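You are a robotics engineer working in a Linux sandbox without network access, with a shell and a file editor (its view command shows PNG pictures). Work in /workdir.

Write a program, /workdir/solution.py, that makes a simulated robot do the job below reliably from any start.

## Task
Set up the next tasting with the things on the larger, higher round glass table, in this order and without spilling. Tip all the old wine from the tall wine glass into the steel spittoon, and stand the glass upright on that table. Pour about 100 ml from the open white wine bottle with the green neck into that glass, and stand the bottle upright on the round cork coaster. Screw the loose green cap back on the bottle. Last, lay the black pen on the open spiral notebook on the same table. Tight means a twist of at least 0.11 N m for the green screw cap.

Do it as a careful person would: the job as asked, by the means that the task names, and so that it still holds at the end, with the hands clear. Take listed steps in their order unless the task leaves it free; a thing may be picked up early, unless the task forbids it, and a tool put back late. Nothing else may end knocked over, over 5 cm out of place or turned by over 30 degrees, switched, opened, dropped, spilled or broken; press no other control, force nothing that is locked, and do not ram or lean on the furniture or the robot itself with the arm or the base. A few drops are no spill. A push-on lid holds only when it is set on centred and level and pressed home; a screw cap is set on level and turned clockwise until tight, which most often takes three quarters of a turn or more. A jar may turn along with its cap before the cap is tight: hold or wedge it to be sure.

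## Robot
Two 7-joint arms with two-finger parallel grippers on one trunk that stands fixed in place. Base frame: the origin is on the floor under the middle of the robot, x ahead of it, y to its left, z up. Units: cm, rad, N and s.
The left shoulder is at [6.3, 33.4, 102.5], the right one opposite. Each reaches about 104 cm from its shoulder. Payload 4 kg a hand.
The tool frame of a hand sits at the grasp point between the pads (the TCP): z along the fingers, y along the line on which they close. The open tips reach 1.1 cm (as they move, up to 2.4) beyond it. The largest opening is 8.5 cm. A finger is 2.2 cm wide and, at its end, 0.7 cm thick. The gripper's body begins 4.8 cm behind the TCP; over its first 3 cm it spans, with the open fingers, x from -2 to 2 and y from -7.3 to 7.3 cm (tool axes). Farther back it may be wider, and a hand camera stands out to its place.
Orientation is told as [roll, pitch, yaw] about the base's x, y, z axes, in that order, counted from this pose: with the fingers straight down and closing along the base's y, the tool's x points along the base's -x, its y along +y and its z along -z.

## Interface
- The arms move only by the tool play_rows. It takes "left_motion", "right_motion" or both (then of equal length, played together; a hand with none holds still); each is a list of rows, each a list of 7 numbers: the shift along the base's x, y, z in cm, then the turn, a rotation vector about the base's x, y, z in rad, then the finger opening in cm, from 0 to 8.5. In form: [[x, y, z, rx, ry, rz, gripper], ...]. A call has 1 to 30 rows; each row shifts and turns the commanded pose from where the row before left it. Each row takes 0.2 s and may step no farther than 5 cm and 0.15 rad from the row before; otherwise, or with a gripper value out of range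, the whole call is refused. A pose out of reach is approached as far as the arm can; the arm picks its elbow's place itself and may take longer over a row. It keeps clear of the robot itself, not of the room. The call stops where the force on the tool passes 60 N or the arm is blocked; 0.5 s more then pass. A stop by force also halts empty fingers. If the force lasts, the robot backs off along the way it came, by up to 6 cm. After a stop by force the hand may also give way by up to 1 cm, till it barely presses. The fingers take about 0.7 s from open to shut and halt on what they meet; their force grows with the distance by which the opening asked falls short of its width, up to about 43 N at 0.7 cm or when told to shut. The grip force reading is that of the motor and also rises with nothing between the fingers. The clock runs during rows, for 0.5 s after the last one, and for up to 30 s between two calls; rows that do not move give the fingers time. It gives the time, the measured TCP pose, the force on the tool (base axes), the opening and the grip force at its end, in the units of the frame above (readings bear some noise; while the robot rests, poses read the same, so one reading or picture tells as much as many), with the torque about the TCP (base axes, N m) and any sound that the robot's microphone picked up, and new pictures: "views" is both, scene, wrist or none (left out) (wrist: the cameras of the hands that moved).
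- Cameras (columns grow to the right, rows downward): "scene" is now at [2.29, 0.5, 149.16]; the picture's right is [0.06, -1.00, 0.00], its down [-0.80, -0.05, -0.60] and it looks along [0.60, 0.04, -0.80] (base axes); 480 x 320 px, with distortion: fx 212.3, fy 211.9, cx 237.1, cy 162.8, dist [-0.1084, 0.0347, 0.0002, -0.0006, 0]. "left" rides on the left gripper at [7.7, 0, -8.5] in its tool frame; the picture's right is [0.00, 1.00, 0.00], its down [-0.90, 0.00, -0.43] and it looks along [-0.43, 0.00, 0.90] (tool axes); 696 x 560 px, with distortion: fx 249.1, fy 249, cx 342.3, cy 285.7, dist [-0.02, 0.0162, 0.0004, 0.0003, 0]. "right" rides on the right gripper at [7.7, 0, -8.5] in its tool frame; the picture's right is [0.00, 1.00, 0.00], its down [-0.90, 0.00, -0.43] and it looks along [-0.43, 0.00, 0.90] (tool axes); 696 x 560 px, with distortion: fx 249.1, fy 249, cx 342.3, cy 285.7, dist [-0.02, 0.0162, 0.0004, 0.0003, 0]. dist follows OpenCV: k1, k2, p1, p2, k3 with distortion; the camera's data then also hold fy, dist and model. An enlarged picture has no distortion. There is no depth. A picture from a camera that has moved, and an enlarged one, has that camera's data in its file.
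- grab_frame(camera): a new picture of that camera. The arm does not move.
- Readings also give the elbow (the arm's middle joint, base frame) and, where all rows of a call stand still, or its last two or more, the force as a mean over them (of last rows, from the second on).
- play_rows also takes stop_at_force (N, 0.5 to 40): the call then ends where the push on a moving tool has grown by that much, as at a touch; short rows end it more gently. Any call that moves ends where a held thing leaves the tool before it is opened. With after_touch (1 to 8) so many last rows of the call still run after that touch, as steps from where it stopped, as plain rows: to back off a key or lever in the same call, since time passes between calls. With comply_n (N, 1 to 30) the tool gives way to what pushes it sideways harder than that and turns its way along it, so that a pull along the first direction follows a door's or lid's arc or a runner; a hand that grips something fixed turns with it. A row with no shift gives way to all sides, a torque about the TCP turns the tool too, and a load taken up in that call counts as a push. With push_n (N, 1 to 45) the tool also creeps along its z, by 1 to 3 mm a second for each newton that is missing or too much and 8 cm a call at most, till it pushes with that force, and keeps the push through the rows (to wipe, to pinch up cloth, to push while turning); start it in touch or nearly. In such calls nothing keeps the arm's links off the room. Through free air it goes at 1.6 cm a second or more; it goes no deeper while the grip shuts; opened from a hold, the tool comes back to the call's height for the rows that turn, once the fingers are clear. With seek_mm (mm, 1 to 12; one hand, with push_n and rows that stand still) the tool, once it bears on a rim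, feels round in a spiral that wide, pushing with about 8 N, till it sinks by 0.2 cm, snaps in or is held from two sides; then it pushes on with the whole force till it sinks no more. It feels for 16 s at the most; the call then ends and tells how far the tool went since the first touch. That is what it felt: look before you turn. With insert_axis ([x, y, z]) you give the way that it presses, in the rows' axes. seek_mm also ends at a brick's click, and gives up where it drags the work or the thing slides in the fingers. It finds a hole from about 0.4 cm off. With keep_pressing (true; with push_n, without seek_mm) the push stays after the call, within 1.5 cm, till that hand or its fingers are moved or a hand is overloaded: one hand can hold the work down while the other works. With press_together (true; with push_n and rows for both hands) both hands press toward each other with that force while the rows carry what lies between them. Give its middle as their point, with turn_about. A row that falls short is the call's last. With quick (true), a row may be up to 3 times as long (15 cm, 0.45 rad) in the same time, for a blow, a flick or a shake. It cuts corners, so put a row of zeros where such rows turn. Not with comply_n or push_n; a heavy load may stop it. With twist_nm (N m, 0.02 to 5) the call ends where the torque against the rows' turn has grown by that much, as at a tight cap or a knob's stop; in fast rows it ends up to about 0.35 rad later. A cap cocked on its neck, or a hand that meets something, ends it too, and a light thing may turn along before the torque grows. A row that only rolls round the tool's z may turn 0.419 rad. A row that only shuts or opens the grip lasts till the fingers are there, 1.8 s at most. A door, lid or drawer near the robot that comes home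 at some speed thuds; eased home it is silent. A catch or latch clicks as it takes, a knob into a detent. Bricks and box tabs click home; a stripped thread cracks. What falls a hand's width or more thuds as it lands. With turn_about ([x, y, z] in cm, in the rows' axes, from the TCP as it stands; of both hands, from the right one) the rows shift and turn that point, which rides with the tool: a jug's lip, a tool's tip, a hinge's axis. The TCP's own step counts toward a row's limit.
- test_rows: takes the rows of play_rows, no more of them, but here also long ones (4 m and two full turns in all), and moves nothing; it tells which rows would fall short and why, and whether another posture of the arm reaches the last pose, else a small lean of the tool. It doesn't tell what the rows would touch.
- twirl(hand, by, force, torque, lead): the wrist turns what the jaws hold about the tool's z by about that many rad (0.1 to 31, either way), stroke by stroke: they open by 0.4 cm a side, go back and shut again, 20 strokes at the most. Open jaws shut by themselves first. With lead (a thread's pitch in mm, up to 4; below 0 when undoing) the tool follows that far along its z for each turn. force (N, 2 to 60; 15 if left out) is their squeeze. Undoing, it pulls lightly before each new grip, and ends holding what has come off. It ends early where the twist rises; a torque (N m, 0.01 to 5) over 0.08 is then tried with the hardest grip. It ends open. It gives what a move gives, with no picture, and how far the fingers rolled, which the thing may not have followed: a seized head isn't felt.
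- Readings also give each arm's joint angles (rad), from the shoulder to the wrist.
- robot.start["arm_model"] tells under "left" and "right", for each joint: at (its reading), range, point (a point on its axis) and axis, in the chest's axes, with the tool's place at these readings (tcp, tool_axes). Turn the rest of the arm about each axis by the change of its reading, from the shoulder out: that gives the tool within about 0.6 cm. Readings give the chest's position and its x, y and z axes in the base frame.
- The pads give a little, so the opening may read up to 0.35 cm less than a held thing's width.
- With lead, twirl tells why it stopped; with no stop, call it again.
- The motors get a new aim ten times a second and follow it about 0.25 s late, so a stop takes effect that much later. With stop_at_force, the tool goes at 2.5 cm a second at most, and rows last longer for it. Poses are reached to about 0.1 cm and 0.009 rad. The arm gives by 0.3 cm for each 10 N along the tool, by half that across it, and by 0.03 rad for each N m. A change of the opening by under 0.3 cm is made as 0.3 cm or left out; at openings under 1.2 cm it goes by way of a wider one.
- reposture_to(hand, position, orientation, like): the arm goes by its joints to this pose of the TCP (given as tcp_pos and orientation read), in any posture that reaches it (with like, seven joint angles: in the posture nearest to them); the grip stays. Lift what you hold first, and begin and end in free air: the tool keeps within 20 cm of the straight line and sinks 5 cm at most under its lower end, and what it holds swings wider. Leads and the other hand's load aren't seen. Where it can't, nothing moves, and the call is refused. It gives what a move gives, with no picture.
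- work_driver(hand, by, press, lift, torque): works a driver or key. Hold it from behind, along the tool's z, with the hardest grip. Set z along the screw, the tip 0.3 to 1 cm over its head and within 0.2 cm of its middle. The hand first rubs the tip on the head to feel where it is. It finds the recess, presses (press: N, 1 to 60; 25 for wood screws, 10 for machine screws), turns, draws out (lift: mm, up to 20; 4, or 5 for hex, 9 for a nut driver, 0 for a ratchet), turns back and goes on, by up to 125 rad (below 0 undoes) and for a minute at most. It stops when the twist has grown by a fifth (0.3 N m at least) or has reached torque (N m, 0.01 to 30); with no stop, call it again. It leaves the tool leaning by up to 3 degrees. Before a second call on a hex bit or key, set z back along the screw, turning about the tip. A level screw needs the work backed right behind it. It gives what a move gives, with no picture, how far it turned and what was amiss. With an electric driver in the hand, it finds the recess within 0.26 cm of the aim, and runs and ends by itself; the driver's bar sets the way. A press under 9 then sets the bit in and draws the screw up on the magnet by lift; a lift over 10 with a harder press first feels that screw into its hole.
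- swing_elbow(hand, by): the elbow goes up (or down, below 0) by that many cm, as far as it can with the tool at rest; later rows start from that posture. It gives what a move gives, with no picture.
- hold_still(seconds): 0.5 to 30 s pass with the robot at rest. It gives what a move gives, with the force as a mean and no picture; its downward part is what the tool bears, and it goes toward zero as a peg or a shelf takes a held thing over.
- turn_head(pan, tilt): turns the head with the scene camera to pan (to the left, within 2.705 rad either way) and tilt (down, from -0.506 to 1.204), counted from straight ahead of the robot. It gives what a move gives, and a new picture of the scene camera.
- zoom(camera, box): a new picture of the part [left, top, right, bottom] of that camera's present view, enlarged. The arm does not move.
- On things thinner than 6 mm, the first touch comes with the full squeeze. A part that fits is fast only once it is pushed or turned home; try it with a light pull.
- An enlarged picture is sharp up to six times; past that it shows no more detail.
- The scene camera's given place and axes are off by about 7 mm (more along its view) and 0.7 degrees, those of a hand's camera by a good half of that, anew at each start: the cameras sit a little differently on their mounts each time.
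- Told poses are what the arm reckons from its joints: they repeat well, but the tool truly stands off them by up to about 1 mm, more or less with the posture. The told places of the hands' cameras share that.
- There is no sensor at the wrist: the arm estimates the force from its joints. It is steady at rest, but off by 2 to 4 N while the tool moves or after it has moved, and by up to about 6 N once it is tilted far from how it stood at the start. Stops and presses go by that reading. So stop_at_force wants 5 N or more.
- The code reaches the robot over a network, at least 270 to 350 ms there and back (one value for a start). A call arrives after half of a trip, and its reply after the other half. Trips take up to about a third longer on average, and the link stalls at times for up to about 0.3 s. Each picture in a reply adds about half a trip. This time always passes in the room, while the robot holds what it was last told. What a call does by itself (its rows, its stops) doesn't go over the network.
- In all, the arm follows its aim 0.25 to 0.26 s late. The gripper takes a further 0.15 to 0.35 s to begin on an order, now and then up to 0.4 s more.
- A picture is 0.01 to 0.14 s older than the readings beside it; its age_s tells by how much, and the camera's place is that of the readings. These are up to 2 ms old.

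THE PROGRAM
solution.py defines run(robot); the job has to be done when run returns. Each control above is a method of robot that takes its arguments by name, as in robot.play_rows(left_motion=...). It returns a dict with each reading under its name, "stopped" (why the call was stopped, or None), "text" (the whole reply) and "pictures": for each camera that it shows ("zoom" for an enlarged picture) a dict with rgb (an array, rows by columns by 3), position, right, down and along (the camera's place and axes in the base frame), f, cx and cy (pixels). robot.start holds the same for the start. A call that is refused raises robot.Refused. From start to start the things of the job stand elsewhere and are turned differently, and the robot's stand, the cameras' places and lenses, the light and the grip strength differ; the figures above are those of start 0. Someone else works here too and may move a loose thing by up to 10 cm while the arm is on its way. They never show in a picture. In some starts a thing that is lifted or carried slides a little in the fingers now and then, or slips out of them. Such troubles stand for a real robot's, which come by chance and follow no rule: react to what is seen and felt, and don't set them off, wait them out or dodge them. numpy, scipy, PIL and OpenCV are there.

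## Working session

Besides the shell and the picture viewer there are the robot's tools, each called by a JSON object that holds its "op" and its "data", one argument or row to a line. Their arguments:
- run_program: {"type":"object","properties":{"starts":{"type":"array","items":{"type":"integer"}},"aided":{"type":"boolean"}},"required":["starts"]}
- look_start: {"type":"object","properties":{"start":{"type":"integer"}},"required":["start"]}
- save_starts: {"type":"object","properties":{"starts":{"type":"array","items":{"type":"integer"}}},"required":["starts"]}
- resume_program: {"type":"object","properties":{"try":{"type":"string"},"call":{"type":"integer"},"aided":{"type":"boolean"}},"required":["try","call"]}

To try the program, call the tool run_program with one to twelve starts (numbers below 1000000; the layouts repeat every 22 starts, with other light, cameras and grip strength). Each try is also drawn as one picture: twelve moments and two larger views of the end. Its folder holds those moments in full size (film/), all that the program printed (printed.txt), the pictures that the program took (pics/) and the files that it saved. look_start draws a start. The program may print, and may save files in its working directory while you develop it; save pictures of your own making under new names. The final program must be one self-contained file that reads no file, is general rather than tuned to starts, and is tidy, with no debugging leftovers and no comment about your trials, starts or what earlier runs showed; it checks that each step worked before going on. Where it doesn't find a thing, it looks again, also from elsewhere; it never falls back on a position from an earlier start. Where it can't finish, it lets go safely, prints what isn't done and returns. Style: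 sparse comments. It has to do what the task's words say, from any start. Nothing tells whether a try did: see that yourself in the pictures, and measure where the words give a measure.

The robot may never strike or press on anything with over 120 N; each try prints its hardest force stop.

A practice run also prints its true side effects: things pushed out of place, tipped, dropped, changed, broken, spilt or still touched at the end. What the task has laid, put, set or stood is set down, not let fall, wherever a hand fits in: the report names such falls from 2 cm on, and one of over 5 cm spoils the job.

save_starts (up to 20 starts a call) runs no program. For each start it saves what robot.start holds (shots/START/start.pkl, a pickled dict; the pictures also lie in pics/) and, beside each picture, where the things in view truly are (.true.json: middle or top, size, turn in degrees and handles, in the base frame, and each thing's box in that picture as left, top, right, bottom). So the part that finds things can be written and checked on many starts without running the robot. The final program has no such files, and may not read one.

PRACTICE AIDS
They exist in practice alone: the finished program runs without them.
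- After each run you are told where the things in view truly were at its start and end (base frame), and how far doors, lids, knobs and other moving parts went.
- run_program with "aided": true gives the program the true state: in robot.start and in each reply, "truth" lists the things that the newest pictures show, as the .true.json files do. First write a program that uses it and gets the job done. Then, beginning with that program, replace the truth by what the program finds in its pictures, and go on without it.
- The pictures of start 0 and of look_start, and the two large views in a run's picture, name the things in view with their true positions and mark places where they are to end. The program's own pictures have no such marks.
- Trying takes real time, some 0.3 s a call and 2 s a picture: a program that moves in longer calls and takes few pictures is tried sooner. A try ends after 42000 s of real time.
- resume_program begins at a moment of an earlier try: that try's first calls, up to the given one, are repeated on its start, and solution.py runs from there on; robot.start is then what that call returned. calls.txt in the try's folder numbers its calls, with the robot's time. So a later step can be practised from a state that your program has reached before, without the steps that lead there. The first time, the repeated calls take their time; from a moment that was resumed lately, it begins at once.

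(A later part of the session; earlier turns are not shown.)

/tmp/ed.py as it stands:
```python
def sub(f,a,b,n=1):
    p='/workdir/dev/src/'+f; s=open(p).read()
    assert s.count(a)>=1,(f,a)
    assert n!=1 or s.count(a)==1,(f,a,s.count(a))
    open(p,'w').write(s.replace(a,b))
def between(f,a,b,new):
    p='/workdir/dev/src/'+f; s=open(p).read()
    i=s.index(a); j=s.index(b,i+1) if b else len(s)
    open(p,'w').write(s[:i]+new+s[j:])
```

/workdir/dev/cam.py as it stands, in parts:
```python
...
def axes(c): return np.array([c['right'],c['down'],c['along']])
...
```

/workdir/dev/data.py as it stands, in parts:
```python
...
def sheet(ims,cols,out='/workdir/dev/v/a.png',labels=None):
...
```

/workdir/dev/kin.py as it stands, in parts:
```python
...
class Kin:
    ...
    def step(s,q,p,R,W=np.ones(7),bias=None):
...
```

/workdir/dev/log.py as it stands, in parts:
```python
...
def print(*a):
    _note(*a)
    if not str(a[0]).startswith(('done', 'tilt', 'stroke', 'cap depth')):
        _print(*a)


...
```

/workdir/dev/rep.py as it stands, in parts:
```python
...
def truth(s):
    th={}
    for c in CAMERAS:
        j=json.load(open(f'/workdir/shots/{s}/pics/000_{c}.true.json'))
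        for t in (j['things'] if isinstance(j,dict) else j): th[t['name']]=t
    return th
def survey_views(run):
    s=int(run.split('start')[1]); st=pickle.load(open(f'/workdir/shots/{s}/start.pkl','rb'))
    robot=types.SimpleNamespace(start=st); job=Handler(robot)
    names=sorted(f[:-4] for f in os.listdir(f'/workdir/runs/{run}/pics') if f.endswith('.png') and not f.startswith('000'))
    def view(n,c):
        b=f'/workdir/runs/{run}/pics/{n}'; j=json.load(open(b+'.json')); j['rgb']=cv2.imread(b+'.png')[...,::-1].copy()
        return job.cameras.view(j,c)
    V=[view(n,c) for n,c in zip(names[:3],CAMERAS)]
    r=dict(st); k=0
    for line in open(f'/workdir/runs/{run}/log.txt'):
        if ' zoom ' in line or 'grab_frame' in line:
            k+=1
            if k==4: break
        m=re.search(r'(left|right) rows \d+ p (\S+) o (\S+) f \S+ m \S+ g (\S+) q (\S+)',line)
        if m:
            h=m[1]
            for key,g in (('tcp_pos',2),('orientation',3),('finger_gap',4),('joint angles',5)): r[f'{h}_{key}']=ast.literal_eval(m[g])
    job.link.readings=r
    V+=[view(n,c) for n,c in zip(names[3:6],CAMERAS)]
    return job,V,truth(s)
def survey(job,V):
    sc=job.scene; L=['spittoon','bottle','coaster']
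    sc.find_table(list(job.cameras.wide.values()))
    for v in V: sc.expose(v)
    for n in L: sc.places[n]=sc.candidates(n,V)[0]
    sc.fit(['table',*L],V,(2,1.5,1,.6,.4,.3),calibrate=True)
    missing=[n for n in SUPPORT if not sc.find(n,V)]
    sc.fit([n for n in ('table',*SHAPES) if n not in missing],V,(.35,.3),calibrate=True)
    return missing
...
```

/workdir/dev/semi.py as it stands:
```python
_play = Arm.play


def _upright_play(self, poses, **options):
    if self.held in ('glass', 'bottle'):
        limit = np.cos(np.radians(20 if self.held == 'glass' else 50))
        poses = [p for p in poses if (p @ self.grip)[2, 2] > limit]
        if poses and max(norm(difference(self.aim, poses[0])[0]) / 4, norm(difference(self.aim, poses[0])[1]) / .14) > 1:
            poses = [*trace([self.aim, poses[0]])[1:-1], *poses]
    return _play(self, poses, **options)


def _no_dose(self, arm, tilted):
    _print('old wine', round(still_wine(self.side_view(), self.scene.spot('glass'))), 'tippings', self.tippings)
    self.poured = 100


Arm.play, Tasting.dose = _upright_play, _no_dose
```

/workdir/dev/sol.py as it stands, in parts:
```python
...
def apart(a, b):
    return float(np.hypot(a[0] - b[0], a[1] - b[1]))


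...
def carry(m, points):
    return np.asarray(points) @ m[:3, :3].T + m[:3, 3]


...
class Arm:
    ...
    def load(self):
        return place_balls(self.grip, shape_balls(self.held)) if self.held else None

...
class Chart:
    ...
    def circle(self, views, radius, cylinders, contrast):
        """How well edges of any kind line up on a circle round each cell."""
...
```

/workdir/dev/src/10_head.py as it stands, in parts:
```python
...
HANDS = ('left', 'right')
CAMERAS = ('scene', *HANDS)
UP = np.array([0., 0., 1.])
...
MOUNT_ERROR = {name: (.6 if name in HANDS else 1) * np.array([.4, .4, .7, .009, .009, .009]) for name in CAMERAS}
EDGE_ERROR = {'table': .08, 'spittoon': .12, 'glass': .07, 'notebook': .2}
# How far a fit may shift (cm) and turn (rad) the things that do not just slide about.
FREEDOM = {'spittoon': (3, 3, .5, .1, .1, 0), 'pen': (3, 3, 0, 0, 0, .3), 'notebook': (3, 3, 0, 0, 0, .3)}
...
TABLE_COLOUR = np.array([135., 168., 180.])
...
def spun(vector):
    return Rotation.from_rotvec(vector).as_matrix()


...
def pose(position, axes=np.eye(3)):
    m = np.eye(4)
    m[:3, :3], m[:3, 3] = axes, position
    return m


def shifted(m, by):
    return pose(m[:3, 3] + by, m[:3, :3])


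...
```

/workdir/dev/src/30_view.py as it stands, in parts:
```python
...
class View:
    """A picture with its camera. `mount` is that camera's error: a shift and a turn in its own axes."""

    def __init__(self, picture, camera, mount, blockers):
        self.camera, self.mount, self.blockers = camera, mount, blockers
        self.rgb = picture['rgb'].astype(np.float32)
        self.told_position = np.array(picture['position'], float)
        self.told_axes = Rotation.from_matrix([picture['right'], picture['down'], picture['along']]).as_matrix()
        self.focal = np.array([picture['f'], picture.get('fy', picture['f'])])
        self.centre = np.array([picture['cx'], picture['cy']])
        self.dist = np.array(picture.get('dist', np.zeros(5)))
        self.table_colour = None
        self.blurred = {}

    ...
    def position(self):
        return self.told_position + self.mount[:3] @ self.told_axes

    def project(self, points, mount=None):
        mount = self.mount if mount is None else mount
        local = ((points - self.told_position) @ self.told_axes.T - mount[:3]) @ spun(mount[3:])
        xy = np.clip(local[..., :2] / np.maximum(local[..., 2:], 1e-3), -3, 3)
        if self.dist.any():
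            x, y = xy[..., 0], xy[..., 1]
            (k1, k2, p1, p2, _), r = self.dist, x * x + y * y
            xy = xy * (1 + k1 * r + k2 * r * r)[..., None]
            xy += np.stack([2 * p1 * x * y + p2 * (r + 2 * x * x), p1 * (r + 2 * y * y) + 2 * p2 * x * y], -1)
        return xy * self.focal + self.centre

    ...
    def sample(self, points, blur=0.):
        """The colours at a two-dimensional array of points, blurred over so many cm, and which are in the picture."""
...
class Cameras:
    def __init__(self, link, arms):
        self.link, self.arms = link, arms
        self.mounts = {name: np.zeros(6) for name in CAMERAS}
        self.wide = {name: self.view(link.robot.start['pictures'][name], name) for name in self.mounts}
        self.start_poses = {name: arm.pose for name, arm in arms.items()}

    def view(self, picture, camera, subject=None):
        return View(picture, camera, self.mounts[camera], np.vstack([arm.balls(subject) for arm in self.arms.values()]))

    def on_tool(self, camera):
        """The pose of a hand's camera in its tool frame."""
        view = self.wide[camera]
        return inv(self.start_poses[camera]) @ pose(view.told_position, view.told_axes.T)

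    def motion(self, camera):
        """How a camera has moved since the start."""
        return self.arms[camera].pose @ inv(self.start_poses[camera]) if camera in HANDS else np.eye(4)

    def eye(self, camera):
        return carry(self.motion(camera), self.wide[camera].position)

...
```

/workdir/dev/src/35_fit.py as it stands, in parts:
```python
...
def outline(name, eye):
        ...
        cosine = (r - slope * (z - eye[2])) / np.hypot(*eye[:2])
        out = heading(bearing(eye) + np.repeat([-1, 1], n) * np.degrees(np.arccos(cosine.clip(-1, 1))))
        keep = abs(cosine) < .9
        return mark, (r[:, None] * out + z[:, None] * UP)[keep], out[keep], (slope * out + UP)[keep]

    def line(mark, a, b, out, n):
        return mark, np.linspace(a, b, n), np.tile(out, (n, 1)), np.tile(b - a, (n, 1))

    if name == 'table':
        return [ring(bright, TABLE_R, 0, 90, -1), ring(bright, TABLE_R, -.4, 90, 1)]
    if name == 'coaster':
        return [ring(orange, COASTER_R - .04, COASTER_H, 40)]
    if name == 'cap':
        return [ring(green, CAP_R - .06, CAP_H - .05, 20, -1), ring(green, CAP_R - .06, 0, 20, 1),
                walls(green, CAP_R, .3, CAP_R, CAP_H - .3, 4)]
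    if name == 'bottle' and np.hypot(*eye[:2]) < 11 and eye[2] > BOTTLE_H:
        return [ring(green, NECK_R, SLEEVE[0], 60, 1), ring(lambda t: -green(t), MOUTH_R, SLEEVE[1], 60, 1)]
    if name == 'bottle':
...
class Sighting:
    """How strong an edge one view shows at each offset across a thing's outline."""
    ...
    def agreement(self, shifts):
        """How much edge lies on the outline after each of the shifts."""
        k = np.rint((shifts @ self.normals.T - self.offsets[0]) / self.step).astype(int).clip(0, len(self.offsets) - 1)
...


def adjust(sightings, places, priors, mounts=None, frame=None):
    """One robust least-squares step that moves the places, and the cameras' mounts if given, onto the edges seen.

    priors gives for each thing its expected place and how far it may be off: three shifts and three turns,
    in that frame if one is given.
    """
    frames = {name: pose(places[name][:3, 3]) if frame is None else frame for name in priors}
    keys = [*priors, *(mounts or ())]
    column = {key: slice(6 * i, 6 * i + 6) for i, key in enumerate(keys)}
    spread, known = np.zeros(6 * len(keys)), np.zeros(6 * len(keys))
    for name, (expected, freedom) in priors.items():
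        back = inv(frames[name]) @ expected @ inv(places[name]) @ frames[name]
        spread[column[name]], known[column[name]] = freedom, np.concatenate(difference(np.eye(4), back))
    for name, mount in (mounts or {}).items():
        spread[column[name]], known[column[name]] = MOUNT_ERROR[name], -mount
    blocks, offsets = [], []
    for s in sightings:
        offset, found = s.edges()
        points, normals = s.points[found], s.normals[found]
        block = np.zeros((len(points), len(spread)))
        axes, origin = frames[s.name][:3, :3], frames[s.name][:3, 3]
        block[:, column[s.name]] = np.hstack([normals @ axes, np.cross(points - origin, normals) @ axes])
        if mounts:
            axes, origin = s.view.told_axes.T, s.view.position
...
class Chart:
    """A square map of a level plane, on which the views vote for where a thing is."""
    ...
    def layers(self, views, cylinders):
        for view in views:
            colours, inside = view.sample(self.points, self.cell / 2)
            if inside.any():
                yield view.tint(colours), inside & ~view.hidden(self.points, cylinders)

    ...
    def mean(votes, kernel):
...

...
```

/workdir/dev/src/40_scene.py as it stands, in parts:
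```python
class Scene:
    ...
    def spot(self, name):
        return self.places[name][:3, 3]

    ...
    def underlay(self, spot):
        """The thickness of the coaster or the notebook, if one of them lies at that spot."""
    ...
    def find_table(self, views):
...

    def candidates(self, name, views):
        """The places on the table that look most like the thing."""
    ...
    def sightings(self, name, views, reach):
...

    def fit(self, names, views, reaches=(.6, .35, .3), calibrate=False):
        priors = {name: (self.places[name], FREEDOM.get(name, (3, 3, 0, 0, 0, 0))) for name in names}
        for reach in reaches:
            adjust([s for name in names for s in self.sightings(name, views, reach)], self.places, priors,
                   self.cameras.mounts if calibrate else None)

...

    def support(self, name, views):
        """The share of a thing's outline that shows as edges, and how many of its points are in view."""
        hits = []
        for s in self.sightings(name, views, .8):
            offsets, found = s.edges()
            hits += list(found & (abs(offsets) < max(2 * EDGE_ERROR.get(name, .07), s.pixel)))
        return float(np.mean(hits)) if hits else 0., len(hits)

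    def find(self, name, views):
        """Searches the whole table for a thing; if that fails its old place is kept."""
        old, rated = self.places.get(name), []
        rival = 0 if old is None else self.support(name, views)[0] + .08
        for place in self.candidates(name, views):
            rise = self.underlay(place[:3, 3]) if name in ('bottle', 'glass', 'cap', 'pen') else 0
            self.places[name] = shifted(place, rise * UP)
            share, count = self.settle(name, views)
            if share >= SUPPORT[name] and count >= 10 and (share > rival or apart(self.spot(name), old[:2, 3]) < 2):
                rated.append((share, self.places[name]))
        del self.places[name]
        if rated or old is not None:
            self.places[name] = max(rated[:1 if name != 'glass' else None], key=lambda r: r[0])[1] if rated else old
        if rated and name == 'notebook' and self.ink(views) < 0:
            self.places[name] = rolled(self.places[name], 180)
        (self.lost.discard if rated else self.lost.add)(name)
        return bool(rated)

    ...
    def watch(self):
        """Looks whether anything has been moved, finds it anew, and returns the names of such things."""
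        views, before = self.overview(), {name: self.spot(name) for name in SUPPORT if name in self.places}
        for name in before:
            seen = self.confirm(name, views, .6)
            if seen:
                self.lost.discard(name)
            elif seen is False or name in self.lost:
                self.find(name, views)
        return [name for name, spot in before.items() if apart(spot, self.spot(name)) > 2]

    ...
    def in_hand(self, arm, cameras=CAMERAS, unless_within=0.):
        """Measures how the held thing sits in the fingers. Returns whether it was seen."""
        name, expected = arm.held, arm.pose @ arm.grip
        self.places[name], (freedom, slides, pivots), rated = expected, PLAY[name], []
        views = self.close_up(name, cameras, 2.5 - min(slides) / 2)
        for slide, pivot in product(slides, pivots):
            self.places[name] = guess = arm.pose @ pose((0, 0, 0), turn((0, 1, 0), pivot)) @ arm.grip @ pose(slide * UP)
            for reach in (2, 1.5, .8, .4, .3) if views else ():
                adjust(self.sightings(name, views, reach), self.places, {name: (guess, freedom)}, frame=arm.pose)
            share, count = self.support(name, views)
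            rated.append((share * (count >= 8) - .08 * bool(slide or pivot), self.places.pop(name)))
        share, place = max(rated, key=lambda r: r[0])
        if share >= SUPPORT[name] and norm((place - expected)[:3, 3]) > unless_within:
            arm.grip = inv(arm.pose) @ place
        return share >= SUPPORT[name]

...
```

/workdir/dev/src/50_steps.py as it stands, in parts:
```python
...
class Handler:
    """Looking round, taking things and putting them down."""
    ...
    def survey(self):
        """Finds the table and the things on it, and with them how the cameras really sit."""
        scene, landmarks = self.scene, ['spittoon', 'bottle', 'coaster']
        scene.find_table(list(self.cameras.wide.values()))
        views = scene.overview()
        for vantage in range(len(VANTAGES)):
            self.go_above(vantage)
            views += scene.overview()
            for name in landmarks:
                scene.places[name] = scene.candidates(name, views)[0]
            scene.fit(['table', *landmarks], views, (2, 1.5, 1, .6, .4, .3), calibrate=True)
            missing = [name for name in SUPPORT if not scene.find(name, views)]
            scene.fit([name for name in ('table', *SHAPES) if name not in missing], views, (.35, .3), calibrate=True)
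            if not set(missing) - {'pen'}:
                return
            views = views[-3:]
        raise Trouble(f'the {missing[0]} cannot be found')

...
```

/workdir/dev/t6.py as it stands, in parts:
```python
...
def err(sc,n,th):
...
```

View /workdir/dev/v/a.png

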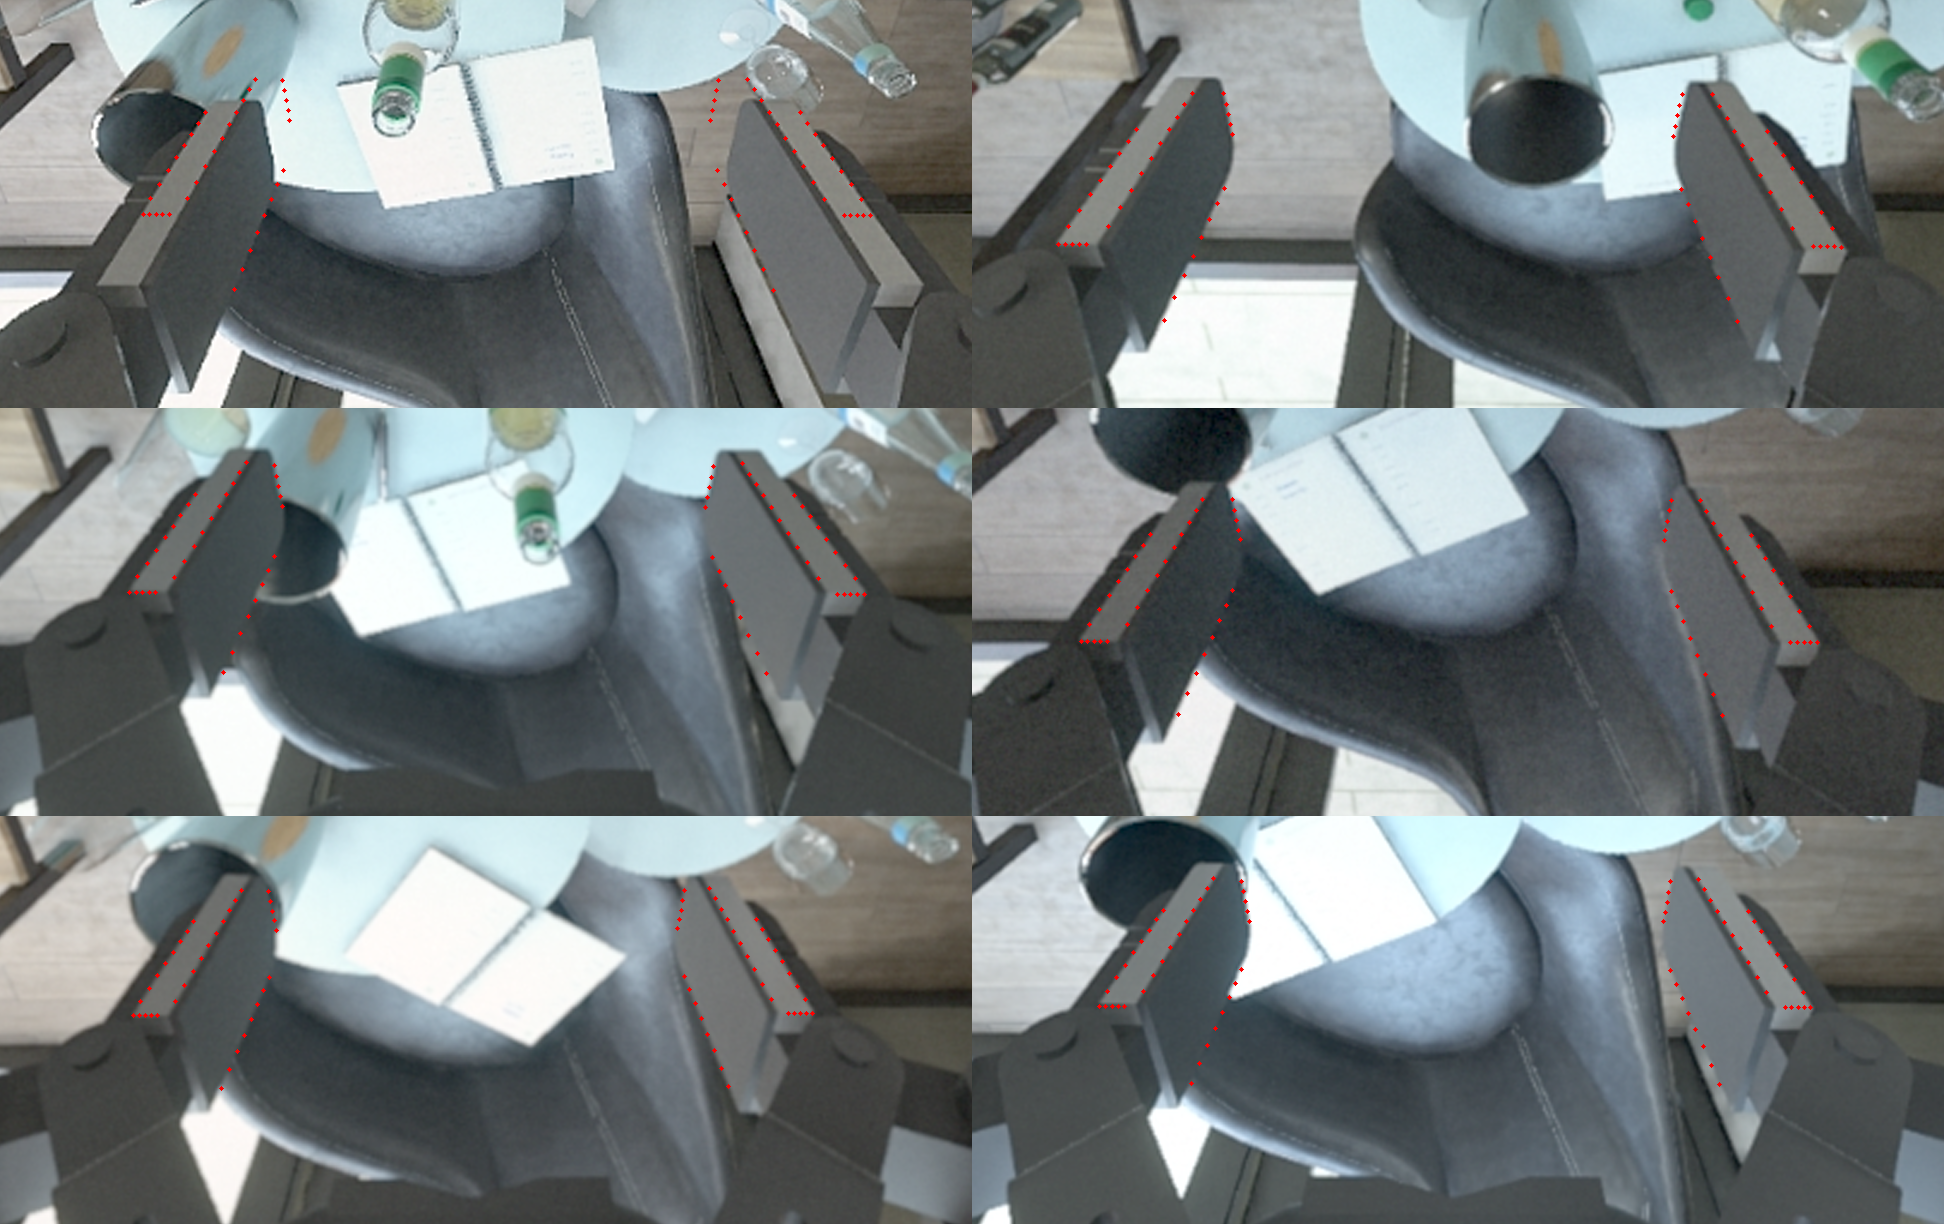

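```bash
cd /workdir/dev; cat > e23.py <<'E'
from ed import *
sub('10_head.py',"""EDGE_ERROR = {'table': .08, 'spittoon': .12, 'glass': .07, 'notebook': .2}
""","""EDGE_ERROR = {'table': .08, 'spittoon': .12, 'glass': .07, 'notebook': .2, 'fingers': .015}
# How far a single view may be off beyond that, as the arms stand off their readings differently in each posture.
DRIFT = {name: np.array([.05, .05, .05, .004, .004, .002]) * (1 if name in HANDS else .6) for name in CAMERAS}
""")
sub('30_view.py','''    """A picture with its camera. `mount` is that camera's error: a shift and a turn in its own axes."""''',
 '''    """A picture with its camera. `mount` is that camera's error and `drift` this view's: shifts and turns."""''')
sub('30_view.py',"""        self.camera, self.mount, self.blockers = camera, mount, blockers
""","""        self.camera, self.mount, self.drift, self.blockers = camera, mount, np.zeros(6), blockers
""")
between('30_view.py',"        return self.told_position + self.mount[:3]","        xy = np.clip(local","""        return self.told_position + (self.mount + self.drift)[:3] @ self.told_axes

    def project(self, points):
        local = (points - self.position) @ self.told_axes.T @ spun((self.mount + self.drift)[3:])
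""")
sub('30_view.py',"        self.table_colour = None\n","        self.table_colour = TABLE_COLOUR\n")
sub('40_scene.py',"""        for view in views:
            view.table_colour = TABLE_COLOUR
""","")
sub('30_view.py',"""        self.start_poses = {name: arm.pose for name, arm in arms.items()}
""","""        self.start_poses = {name: arm.pose for name, arm in arms.items()}
        self.own = {name: View(link.robot.start['pictures'][name], name, self.mounts[name], np.zeros((0, 4)))
                    for name in HANDS}

    def fingers(self, reach):
        \"\"\"Each hand's open fingers as its own camera saw them at the start.\"\"\"
        return [Sighting(self.own[name], 'fingers', self.start_poses[name], reach, ()) for name in HANDS]

    def find_fingers(self):
        \"\"\"Shifts the hands' cameras to where the fingers look as they do.\"\"\"
        grid = np.mgrid[-10:11, -10:11, -15:16].reshape(3, -1).T / 10
        for reach in (1, 1, .3):
            for name, sighting in zip(HANDS, self.fingers(1.6 * reach)):
                shifts = reach * grid @ self.start_poses[name][:3, :3].T
                self.mounts[name][:3] -= sighting.view.told_axes @ shifts[sighting.agreement(shifts).argmax()]
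""")
sub('35_fit.py',"""    if name == 'table':
""","""    if name == 'fingers':
        edges = [(bright, (1.1, 4.42, -2.4), (1.1, 4.42, .3), (0, -1, 0)),
                 (bright, (1.1, 4.93, -2.4), (1.1, 4.93, -.6), (0, 1, 0)),
                 (None, (1.1, 4.55, -2.67), (1.1, 4.85, -2.67), -UP),
                 (None, (-1.08, 4.25, -2.2), (-1.08, 4.25, .3), (-1, 0, 0)),
                 (None, (-.5, 4.25, 1.05), (.5, 4.25, 1.05), UP)]
        return [line(mark, *np.multiply(points, (1, side, 1)), 8) for mark, *points in edges for side in (-1, 1)]
    if name == 'table':
""")
between('35_fit.py',"    keys = [*priors, *(mounts or ())]","    spread, known","""    errors = {s.view: (s.view.drift, DRIFT[s.view.camera]) for s in sightings if s.name in priors}
    errors.update({name: (mount, MOUNT_ERROR[name]) for name, mount in (mounts or {}).items()})
    keys = [*priors, *errors]
    column = {key: slice(6 * i, 6 * i + 6) for i, key in enumerate(keys)}
""")
between('35_fit.py',"    for name, mount in (mounts or {}).items():\n        spread","        noise = ","""    for key, (error, size) in errors.items():
        spread[column[key]], known[column[key]] = size, -error
    blocks, offsets = [], []
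    for s in sightings:
        offset, found = s.edges()
        points, normals = s.points[found], s.normals[found]
        block = np.zeros((len(points), len(spread)))
        for key in {s.name, s.view, s.view.camera} & {*keys}:
            sign, m = (1, frames[key]) if key in priors else (-1, pose(s.view.position, s.view.told_axes.T))
            block[:, column[key]] = sign * np.hstack([normals @ m[:3, :3],
                                                      np.cross(points - m[:3, 3], normals) @ m[:3, :3]])
""")
sub('35_fit.py',"""    for name, mount in (mounts or {}).items():
        mount += step[column[name]]
""","""    for key, (error, _) in errors.items():
        error += step[column[key]]
""")
between('40_scene.py',"            adjust([s for name in names","    def support(","""            sightings = [s for name in names for s in self.sightings(name, views, reach)]
            if calibrate:
                adjust(sightings + self.cameras.fingers(.15), self.places, priors, self.cameras.mounts)
            else:
                adjust(sightings, self.places, priors)

    def settle(self, name, views, reach=1.5):
        \"\"\"Slides a thing onto the edges near its place, and returns its support there.\"\"\"
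        for view in views:
            view.drift[:] = 0
        if name in ('pen', 'notebook', 'spittoon'):
            self.fit([name], views, (reach, reach))
        else:
            shifts = Chart((0, 0), reach, 0, .1).points.reshape(-1, 3)
            score = sum(s.agreement(shifts) for s in self.sightings(name, views, 1.5 * reach))
            self.places[name] = shifted(self.places[name], shifts[np.argmax(score - .3 * norm(shifts, axis=1))])
        self.fit([name], views, (.7, .4, .3))
        return self.support(name, views)

""")
sub('50_steps.py',"""        scene.find_table(""","""        self.cameras.find_fingers()
        scene.find_table(""")
E
cat ed.py; python3 e23.py && ./build.sh dev/log.py dev/semi.py && sed -i 's/    sc.find_table(list/    job.cameras.find_fingers(); sc.find_table(list/' rep.py && python3 rep.py 022_start89 022_start98 022_start108 022_start109
cat > f3.py <<'E'
from rep import *
S=[]
for s in sorted(map(int,os.listdir('/workdir/shots'))):
    st=pickle.load(open(f'/workdir/shots/{s}/start.pkl','rb')); job=Handler(types.SimpleNamespace(start=st)); C=job.cameras; C.find_fingers()
    for _ in range(2): adjust(C.fingers(.15),{}, {},C.mounts)
    for g in C.fingers(.15):
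        o,f=g.edges(); S.append((f&(abs(o)<.04)).mean())
print(np.sort(S).round(2))
E
time python3 f3.py
```

```text
def sub(f,a,b,n=1):
    p='/workdir/dev/src/'+f; s=open(p).read()
    assert s.count(a)>=1,(f,a)
    assert n!=1 or s.count(a)==1,(f,a,s.count(a))
    open(p,'w').write(s.replace(a,b))
def between(f,a,b,new):
    p='/workdir/dev/src/'+f; s=open(p).read()
    i=s.index(a); j=s.index(b,i+1) if b else len(s)
    open(p,'w').write(s[:i]+new+s[j:])
022_start89 [] tab[ 0.12 -0.08] spi[ 0.15 -0.11] bot[ 0.12 -0.  ] coa[ 0.15 -0.06] not[0.01 0.22] gla[ 0.06 -0.07] cap[ 0.13 -0.03] pen[nan nan]
   scene [ 0.15  0.13 -0.55] [-0.24 -0.57  0.19]
   left [ 0.2  -0.2  -0.59] [-0.29  0.2   0.11]
   right [-0.16 -0.26 -0.34] [-0.32  0.01  0.25]
022_start98 [] tab[ 0.15 -0.16] spi[ 0.03 -0.21] bot[ 0.18 -0.05] coa[ 0.15 -0.1 ] not[-0.07 -0.17] gla[ 0.05 -0.1 ] cap[ 0.14 -0.12] pen[-0.23 -0.84]
   scene [ 0.19 -0.44 -0.28] [-0.25  0.4   0.07]
   left [0.41 0.01 0.34] [-0.19 -0.26  0.04]
   right [ 0.41 -0.07  0.13] [-0.25  0.31  0.13]
022_start108 [] tab[ 0.12 -0.17] spi[ 0.09 -0.17] bot[ 0.11 -0.1 ] coa[ 0.11 -0.13] not[-0.16  0.05] gla[ 0.08 -0.16] cap[ 0.13 -0.13] pen[0.61 1.12]
   scene [ 0.36 -0.21  0.16] [ 0.2   0.62 -0.38]
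   left [ 0.39 -0.13 -0.05] [-0.06 -0.23  0.11]
   right [ 0.42 -0.08  0.06] [ 0.22 -0.08  0.16]
022_start109 [] tab[ 0.13 -0.03] spi[ 0.14 -0.01] bot[0.18 0.06] coa[0.17 0.03] not[-0.01  0.31] gla[0.12 0.05] cap[0.19 0.06] pen[ 0.47 -0.65]
   scene [0.46 0.08 1.01] [ 0.41 -0.32 -0.26]
   left [-0.31 -0.04  0.32] [-0.29 -0.23  0.18]
   right [ 0.07 -0.27  0.68] [ 0.19 -0.16 -0.26]
[0.26 0.56 0.82 0.82 0.84 0.84 0.84 0.85 0.86 0.86 0.86 0.86 0.89 0.89
 0.89 0.89 0.89 0.89 0.89 0.89 0.89 0.89 0.89 0.9  0.9  0.9  0.9  0.9
 0.9  0.9  0.9  0.9  0.9  0.91 0.91 0.91 0.91 0.91 0.91 0.91 0.91 0.91
 0.91 0.92 0.92 0.92 0.92 0.92 0.92 0.92 0.92 0.94 0.94 0.94 0.95 0.95
 0.95 0.95 0.95 0.95 0.95 0.95 0.95 0.96 0.96 0.98 0.98 0.98 0.99 0.99
 0.99 1.  ]
real	0m3.425s
user	0m6.464s
sys	0m0.120s
```

```bash
cd /workdir/dev; cat > e24.py <<'E'
from ed import *
between('30_view.py',"    def find_fingers","    def view(","""    def find_fingers(self):
        \"\"\"Shifts the hands' cameras to where the pale side of each finger lies between darker parts.\"\"\"
        shifts = np.mgrid[-12:13, -12:13, -20:21].reshape(3, -1).T * .08
        pairs = [((4.55, z), (4.33, z)) for z in (-2.5, -1.5, -.5, .3)] + [((4.8, z), (5.1, z)) for z in (-2.5, -1.2)]
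        pairs += [((y, -2.5), (y, -3.3)) for y in (4.55, 4.7, 4.85)]
        points = np.array([(1.1, side * y, z) for pair in pairs for side in (-1, 1) for y, z in pair])
        for name, view in self.own.items():
            tool = self.start_poses[name]
            light = np.log(view.sample(carry(tool, points + shifts[:, None]))[0].mean(-1) + 12)
            contrast = np.minimum(light[:, ::2] - light[:, 1::2], .3).sum(1) - .1 * norm(shifts, axis=1) ** 2
            self.mounts[name][:3] = -view.told_axes @ tool[:3, :3] @ shifts[contrast.argmax()]

""")
E
python3 e24.py; ./build.sh dev/log.py dev/semi.py
cat > f3.py <<'E'
from rep import *
S=[];D=[];E=[]
for s in sorted(map(int,os.listdir('/workdir/shots'))):
    st=pickle.load(open(f'/workdir/shots/{s}/start.pkl','rb')); job=Handler(types.SimpleNamespace(start=st)); C=job.cameras; C.find_fingers()
    m0={h:C.mounts[h].copy() for h in HANDS}
    for r in (.25,.25,.15,.15): adjust(C.fingers(r),{}, {},C.mounts)
    for g in C.fingers(.15):
        o,f=g.edges(); S.append((f&(abs(o)<.04)).mean()); D.append(g); E.append(np.array([[0,1,0],[-.9,0,-.43],[-.43,0,.9]]).T@(g.view.mount-m0[g.view.camera])[:3])
print(np.sort(S).round(2)); E=np.array(E); print(E.mean(0),E.std(0),abs(E).max(0))
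ims=[]
for i in np.argsort(S)[:4]:
    v=D[i].view; k=2.2; im=cv2.resize(np.clip(255*(v.rgb/255)**.6,0,255).astype(np.uint8),None,fx=k,fy=k,interpolation=cv2.INTER_CUBIC)
    for u in v.project(D[i].points): cv2.circle(im,(int((u[0]+.5)*k),int((u[1]+.5)*k)),2,(255,0,0),-1)
    ims.append(im[int(305*k):int(475*k),int(140*k):int(545*k)]); print(v.mount[:3].round(2))
sheet(ims,2)
E
time python3 f3.py
```

```text
[0.82 0.82 0.84 0.84 0.84 0.85 0.85 0.86 0.86 0.86 0.88 0.88 0.88 0.89
 0.89 0.89 0.89 0.89 0.89 0.89 0.89 0.89 0.9  0.9  0.9  0.9  0.9  0.9
 0.9  0.9  0.9  0.9  0.91 0.91 0.91 0.91 0.91 0.91 0.91 0.91 0.91 0.92
 0.92 0.92 0.92 0.92 0.92 0.92 0.92 0.92 0.94 0.94 0.94 0.94 0.95 0.95
 0.95 0.95 0.95 0.95 0.95 0.95 0.95 0.96 0.98 0.98 0.98 0.98 0.99 0.99
 0.99 1.  ]
[-0.01869947  0.00967475  0.05538801] [0.06139499 0.03146634 0.20386068] [0.13684234 0.08064015 0.44714507]
[0.01 0.25 0.07]
[ 0.08 -0.16  0.18]
[ 0.11 -0.11 -0.17]
[-0.28 -0.61  0.89]
real	0m10.938s
user	0m10.187s
sys	0m1.183s
```

```bash
cd /workdir/dev; python3 - <<'E'
from ed import *
sub('30_view.py',"((y, -2.5), (y, -3.3))","((y, -2.5), (y, -2.95))")
sub('40_scene.py',"self.cameras.fingers(.15)","self.cameras.fingers(.25)")
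E
./build.sh dev/log.py dev/semi.py; python3 f3.py | tail -7
cat > t7.py <<'E'
from rep import *
def loaded(s):
    d=pickle.load(open(FILES[s],'rb')); job=Handler(types.SimpleNamespace(start=d['start']))
    V=[View(v,v['camera'],job.cameras.mounts[v['camera']],v['blockers']) for v in d['views']]
    return job,V,d['truth']
if __name__=='__main__':
  E=[]
  for s in STARTS[int(sys.argv[1])::2]:
    job,V,th=loaded(s); t0=time.process_time(); V=V[:5]; miss=survey(job,V); sc=job.scene
    o=f'{s} {miss} '+' '.join(f'{n[:3]}{norm(err(sc,n,th)):.2f}' for n in sc.places)+f' {time.process_time()-t0:.1f}s |'
    for n in ('glass','cap','pen','coaster','bottle','spittoon'):
        if n not in sc.places: continue
        keep=sc.places[n]; t,f=0,0
        for c in sc.candidates(n,V):
            sc.places[n]=shifted(c,sc.underlay(c[:3,3])*UP*(n in('bottle','glass','cap','pen'))); sup=sc.settle(n,V)[0]
            if apart(sc.spot(n),keep[:3,3])<(1 if n!='pen' else 5): t=max(t,sup)
            else: f=max(f,sup)
        sc.places[n]=keep; o+=f' {n[:3]} {t*100:.0f}/{f*100:.0f}'
    print(o,flush=True)
E
export OMP_NUM_THREADS=1 OPENBLAS_NUM_THREADS=1; python3 t7.py 0 > /tmp/a0 & python3 t7.py 1 > /tmp/a1; wait; sort /tmp/a0 /tmp/a1; python3 -c "
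from t7 import *
print([v.camera for v in loaded(22)[1]])"
```

```text
 0.95 0.95 0.95 0.95 0.95 0.95 0.95 0.96 0.98 0.98 0.98 0.98 0.99 0.99
 0.99 1.  ]
[-0.02641964  0.00955012 -0.04317558] [0.05976213 0.03138744 0.09065135] [0.13684234 0.07708483 0.21294287]
[0.01 0.25 0.07]
[ 0.08 -0.16  0.19]
[ 0.11 -0.11 -0.17]
[-0.28 -0.61  0.89]
22 [] tab0.26 spi0.23 bot0.19 coa0.21 not0.14 gla0.18 cap0.25 pen0.46 4.3s | gla 60/27 cap 91/0 pen 65/0 coa 94/0 bot 76/17 spi 80/0
23 [] tab0.08 spi0.57 bot0.04 coa0.09 not0.27 gla0.03 cap0.04 pen1.03 4.5s | gla 55/25 cap 98/21 pen 54/0 coa 99/0 bot 83/14 spi 75/0
24 [] tab0.21 spi0.17 bot0.24 coa0.18 not0.29 gla0.12 cap0.23 pen0.26 4.2s | gla 53/28 cap 100/0 pen 80/0 coa 92/0 bot 77/14 spi 78/0
25 ['pen'] tab0.11 spi0.13 bot0.12 coa0.11 not0.33 gla0.08 cap0.17 4.2s | gla 49/32 cap 97/0 coa 90/0 bot 81/19 spi 82/0
26 [] tab0.15 spi0.11 bot0.11 coa0.11 not0.05 gla0.08 cap0.10 pen0.83 4.2s | gla 52/30 cap 98/0 pen 78/0 coa 93/0 bot 81/14 spi 78/0
27 [] tab0.14 spi0.15 bot0.07 coa0.10 not0.23 gla0.14 cap0.14 pen0.52 4.2s | gla 48/30 cap 96/0 pen 55/0 coa 95/0 bot 84/13 spi 78/0
28 [] tab0.09 spi0.12 bot0.10 coa0.08 not0.19 gla0.07 cap0.13 pen0.95 4.3s | gla 49/32 cap 97/0 pen 69/0 coa 95/0 bot 81/21 spi 80/0
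29 [] tab0.11 spi0.12 bot0.05 coa0.10 not0.14 gla0.08 cap0.11 pen0.30 4.3s | gla 47/28 cap 99/0 pen 76/0 coa 92/0 bot 79/24 spi 76/31
30 [] tab0.23 spi0.19 bot0.16 coa0.18 not0.24 gla0.11 cap0.18 pen0.18 4.2s | gla 43/33 cap 93/0 pen 90/0 coa 97/0 bot 80/20 spi 76/0
31 [] tab0.04 spi0.11 bot0.08 coa0.02 not0.10 gla0.09 cap0.05 pen0.15 4.2s | gla 49/31 cap 97/15 pen 85/0 coa 95/0 bot 81/18 spi 79/0
32 [] tab0.07 spi0.06 bot0.09 coa0.07 not0.10 gla0.01 cap0.05 pen0.52 4.3s | gla 42/33 cap 95/0 pen 77/0 coa 98/0 bot 79/19 spi 76/0
33 [] tab0.25 spi0.15 bot0.15 coa0.21 not0.13 gla0.15 cap0.22 pen1.47 4.2s | gla 53/29 cap 89/0 pen 77/0 coa 94/0 bot 82/15 spi 77/0
34 [] tab0.28 spi0.17 bot0.24 coa0.28 not0.23 gla0.17 cap0.27 pen0.90 4.0s | gla 48/32 cap 99/0 pen 54/0 coa 86/0 bot 82/11 spi 77/0
35 [] tab0.27 spi0.19 bot0.19 coa0.21 not0.26 gla0.19 cap0.20 pen0.53 4.0s | gla 45/28 cap 94/0 pen 82/0 coa 99/0 bot 75/11 spi 79/0
36 [] tab0.10 spi0.09 bot0.10 coa0.08 not0.14 gla0.08 cap0.14 pen0.86 3.8s | gla 54/29 cap 97/0 pen 63/0 coa 91/0 bot 78/14 spi 79/0
37 [] tab0.13 spi0.12 bot0.04 coa0.07 not0.17 gla0.15 cap0.09 pen0.92 3.8s | gla 42/31 cap 89/0 pen 79/0 coa 95/0 bot 80/12 spi 83/0
38 [] tab0.04 spi0.05 bot0.06 coa0.06 not0.12 gla0.02 cap0.07 pen0.28 3.8s | gla 46/32 cap 96/0 pen 60/0 coa 94/0 bot 75/19 spi 78/0
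39 [] tab0.12 spi0.08 bot0.05 coa0.10 not0.33 gla0.08 cap0.10 pen0.59 3.9s | gla 47/26 cap 94/23 pen 53/0 coa 93/0 bot 76/18 spi 79/0
41 [] tab0.23 spi0.21 bot0.14 coa0.31 not0.25 gla0.20 cap0.20 pen0.35 3.5s | gla 47/24 cap 94/26 pen 89/0 coa 96/0 bot 75/10 spi 77/0
42 [] tab0.20 spi0.19 bot0.14 coa0.20 not0.12 gla0.15 cap0.17 pen0.67 3.5s | gla 60/35 cap 96/0 pen 79/0 coa 94/0 bot 73/15 spi 79/0
43 [] tab0.23 spi0.21 bot0.17 coa0.20 not0.24 gla0.14 cap0.21 pen1.22 3.7s | gla 46/31 cap 99/0 pen 68/0 coa 95/0 bot 80/17 spi 80/0
['scene', 'left', 'right', 'left', 'right', 'scene', 'left', 'right']
```

{"op": "save_starts", "data": {
  "starts": [75,76,79,86,85,73,67,74]
}}

```text
shots/75: start.pkl, pics/000_scene.true.json, pics/000_right.true.json, pics/000_left.true.json
shots/76: start.pkl, pics/000_scene.true.json, pics/000_right.true.json, pics/000_left.true.json
shots/79: start.pkl, pics/000_scene.true.json, pics/000_right.true.json, pics/000_left.true.json
shots/86: start.pkl, pics/000_scene.true.json, pics/000_right.true.json, pics/000_left.true.json
shots/85: start.pkl, pics/000_scene.true.json, pics/000_right.true.json, pics/000_left.true.json
shots/73: start.pkl, pics/000_scene.true.json, pics/000_right.true.json, pics/000_left.true.json
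shots/67: start.pkl, pics/000_scene.true.json, pics/000_right.true.json, pics/000_left.true.json
shots/74: start.pkl, pics/000_scene.true.json, pics/000_right.true.json, pics/000_left.true.json
```

```bash
cd /workdir/dev; python3 - <<'E'
from ed import *
between('40_scene.py',"            if seen:\n                self.lost.discard(name)","        return [name for name, spot","""            if (seen is False or name in self.lost) and not self.find(name, views) and seen:
                self.lost.discard(name)
""")
sub('40_scene.py',"rival = 0 if old is None else self.support(name, views)[0] + .08","rival = 0 if old is None else self.support(name, views)[0] + .08 * (name not in self.lost)")
sub('40_scene.py',"""            self.places[name] = guess = arm.pose""","""            for view in views:
                view.drift[:] = 0
            self.places[name] = guess = arm.pose""")
E
./build.sh dev/log.py dev/semi.py; ls ../runs/018_start75/ | head -70 | tr '\n' ' '; cat g8.py | head -40; grep -h "inspect glass\|in_hand\|held err" ../runs/018_start{75,76,79,86}/log.txt | cut -c1-150
```

```text
calls.txt dump_001_glass.pkl dump_002_glass.pkl dump_003_glass.pkl dump_004_bottle.pkl dump_005_glass.pkl dump_006_bottle.pkl dump_007_side.pkl dump_008_side.pkl dump_009_side.pkl dump_010_side.pkl dump_011_side.pkl dump_012_side.pkl dump_013_side.pkl dump_014_side.pkl dump_015_bottle.pkl dump_016_glass.pkl dump_017_bottle.pkl dump_018_side.pkl dump_019_side.pkl dump_020_side.pkl dump_021_side.pkl dump_022_side.pkl dump_023_side.pkl dump_024_side.pkl dump_025_side.pkl dump_026_side.pkl dump_027_side.pkl dump_028_side.pkl dump_029_side.pkl dump_030_side.pkl dump_031_side.pkl dump_032_side.pkl dump_033_side.pkl dump_034_side.pkl dump_035_side.pkl dump_036_side.pkl dump_037_side.pkl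 dump_038_side.pkl dump_039_side.pkl dump_040_side.pkl dump_041_glass.pkl dump_042_bottle.pkl film film.png log.txt pics printed.txt solution.py from dmp import *
H=np.arange(BOWL[0,0],15,.02); RR=np.interp(H,*BOWL.T); VOL=np.cumsum(np.pi*RR**2*.02)
def arcs(v,foot,side=0,span=65):
    a=bearing(v.position-foot)+side+np.arange(-span,span+1,2.)
    P=foot+H[:,None,None]*UP+RR[:,None,None]*heading(a)[None]
    return np.log(v.sample(P)[0]+25)
def ridge(c,k=5):
    l=c[...,:2].mean(-1); r=np.zeros_like(l)
    r[k:-k]=np.minimum(l[k:-k]-l[:-2*k],l[k:-k]-l[2*k:])
    return np.clip(r,-.1,.1).mean(1)
if __name__=='__main__':
  for r in R18:
    d=ld(dumps(r,'side')[-1]); v=d['views'][0]; foot=d['places']['glass'][:3,3]
    c=arcs(v,foot); s=ridge(c); s[H<10.5]=0; i=s.argmax(); s2=np.where(abs(H-H[i])>.2,s,0)
    y=(c[...,:2].mean(-1)-c[...,2]); ys=np.zeros(len(H)); ys[10:-10]=np.clip(y[:-20]-y[20:],-.2,.2).mean(1); j=np.where(H>11,ys,0).argmax()
    print(r,f'ridge {H[i]:.2f} {VOL[i]:.0f}ml s {s[i]:.3f} next {s2.max():.3f} | yellow step {H[j]:.2f} {ys[j]:.3f}')
# inspect glass moved [0.03, -0.06, 0.0] support [0.6, 174.0] err [0.01, -0.16]
# held err [-0.08, -0.02]
# in_hand glass True [[0.0, 0.0, 0.0], [0.0, 0.0, 0.0]]
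# inspect glass moved [-0.01, -0.11, 0.0] support [0.63, 208.0] err [0.01, -0.1]
# inspect glass moved [-0.02, 0.01, 0.0] support [0.73, 213.0] err [-0.01, -0.1]
# held err [8.7, -0.09]
# in_hand bottle True [[-0.124, 0.011, 0.006], [0.0, 0.003, 0.0]]
# held err [0.21, -0.06]
# in_hand bottle True [[0.0, 0.0, 0.0], [0.0, 0.0, 0.0]]
# inspect glass moved [-0.01, 0.0, 0.0] support [0.71, 213.0] err [-0.02, -0.09]
# held err [8.85, -0.05]
# in_hand bottle True [[0.269, -0.08, -0.017], [-0.001, -0.01, -0.001]]
# inspect glass moved [-0.11, -0.02, 0.0] support [0.47, 174.0] err [0.12, 0.01]
# held err [0.08, 0.01]
# in_hand glass True [[0.065, -0.058, -1.756], [-0.001, 0.002, -0.0]]
# inspect glass moved [-0.1, -0.05, 0.0] support [0.46, 290.0] err [0.07, 0.06]
# inspect glass moved [-0.01, -0.01, 0.0] support [0.43, 213.0] err [0.06, 0.05]
# held err [4.38, 7.57]
# in_hand bottle True [[0.031, 0.005, 0.091], [-0.005, 0.002, -0.0]]
# inspect glass moved [-0.04, 0.19, 0.0] support [0.42, 175.0] err [-0.08, 0.05]
# held err [0.01, 0.0]
# in_hand glass True [[0.0, 0.0, 0.0], [0.0, 0.0, 0.0]]
# inspect glass moved [-0.4, -0.01, 0.0] support [0.38, 280.0] err [-0.39, 0.04]
# inspect glass moved [0.45, -0.13, 0.0] support [0.44, 214.0] err [0.06, -0.09]
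# held err [7.31, 4.69]
# in_hand bottle True [[0.161, -0.552, 0.008], [-0.005, -0.013, -0.008]]
# inspect glass moved [-0.03, 0.01, 0.0] support [0.65, 111.0] err [0.08, -0.09]
# held err [-0.04, -0.09]
# in_hand glass True [[0.0, 0.0, 0.0], [0.0, 0.0, 0.0]]
# inspect glass moved [0.11, 0.12, 0.0] support [0.46, 278.0] err [0.13, 0.03]
# inspect glass moved [-0.1, -0.01, 0.0] support [0.53, 213.0] err [0.03, 0.02]
# held err [4.29, 7.7]
# in_hand bottle True [[-0.041, 0.117, 0.037], [0.003, 0.005, 0.004]]
```

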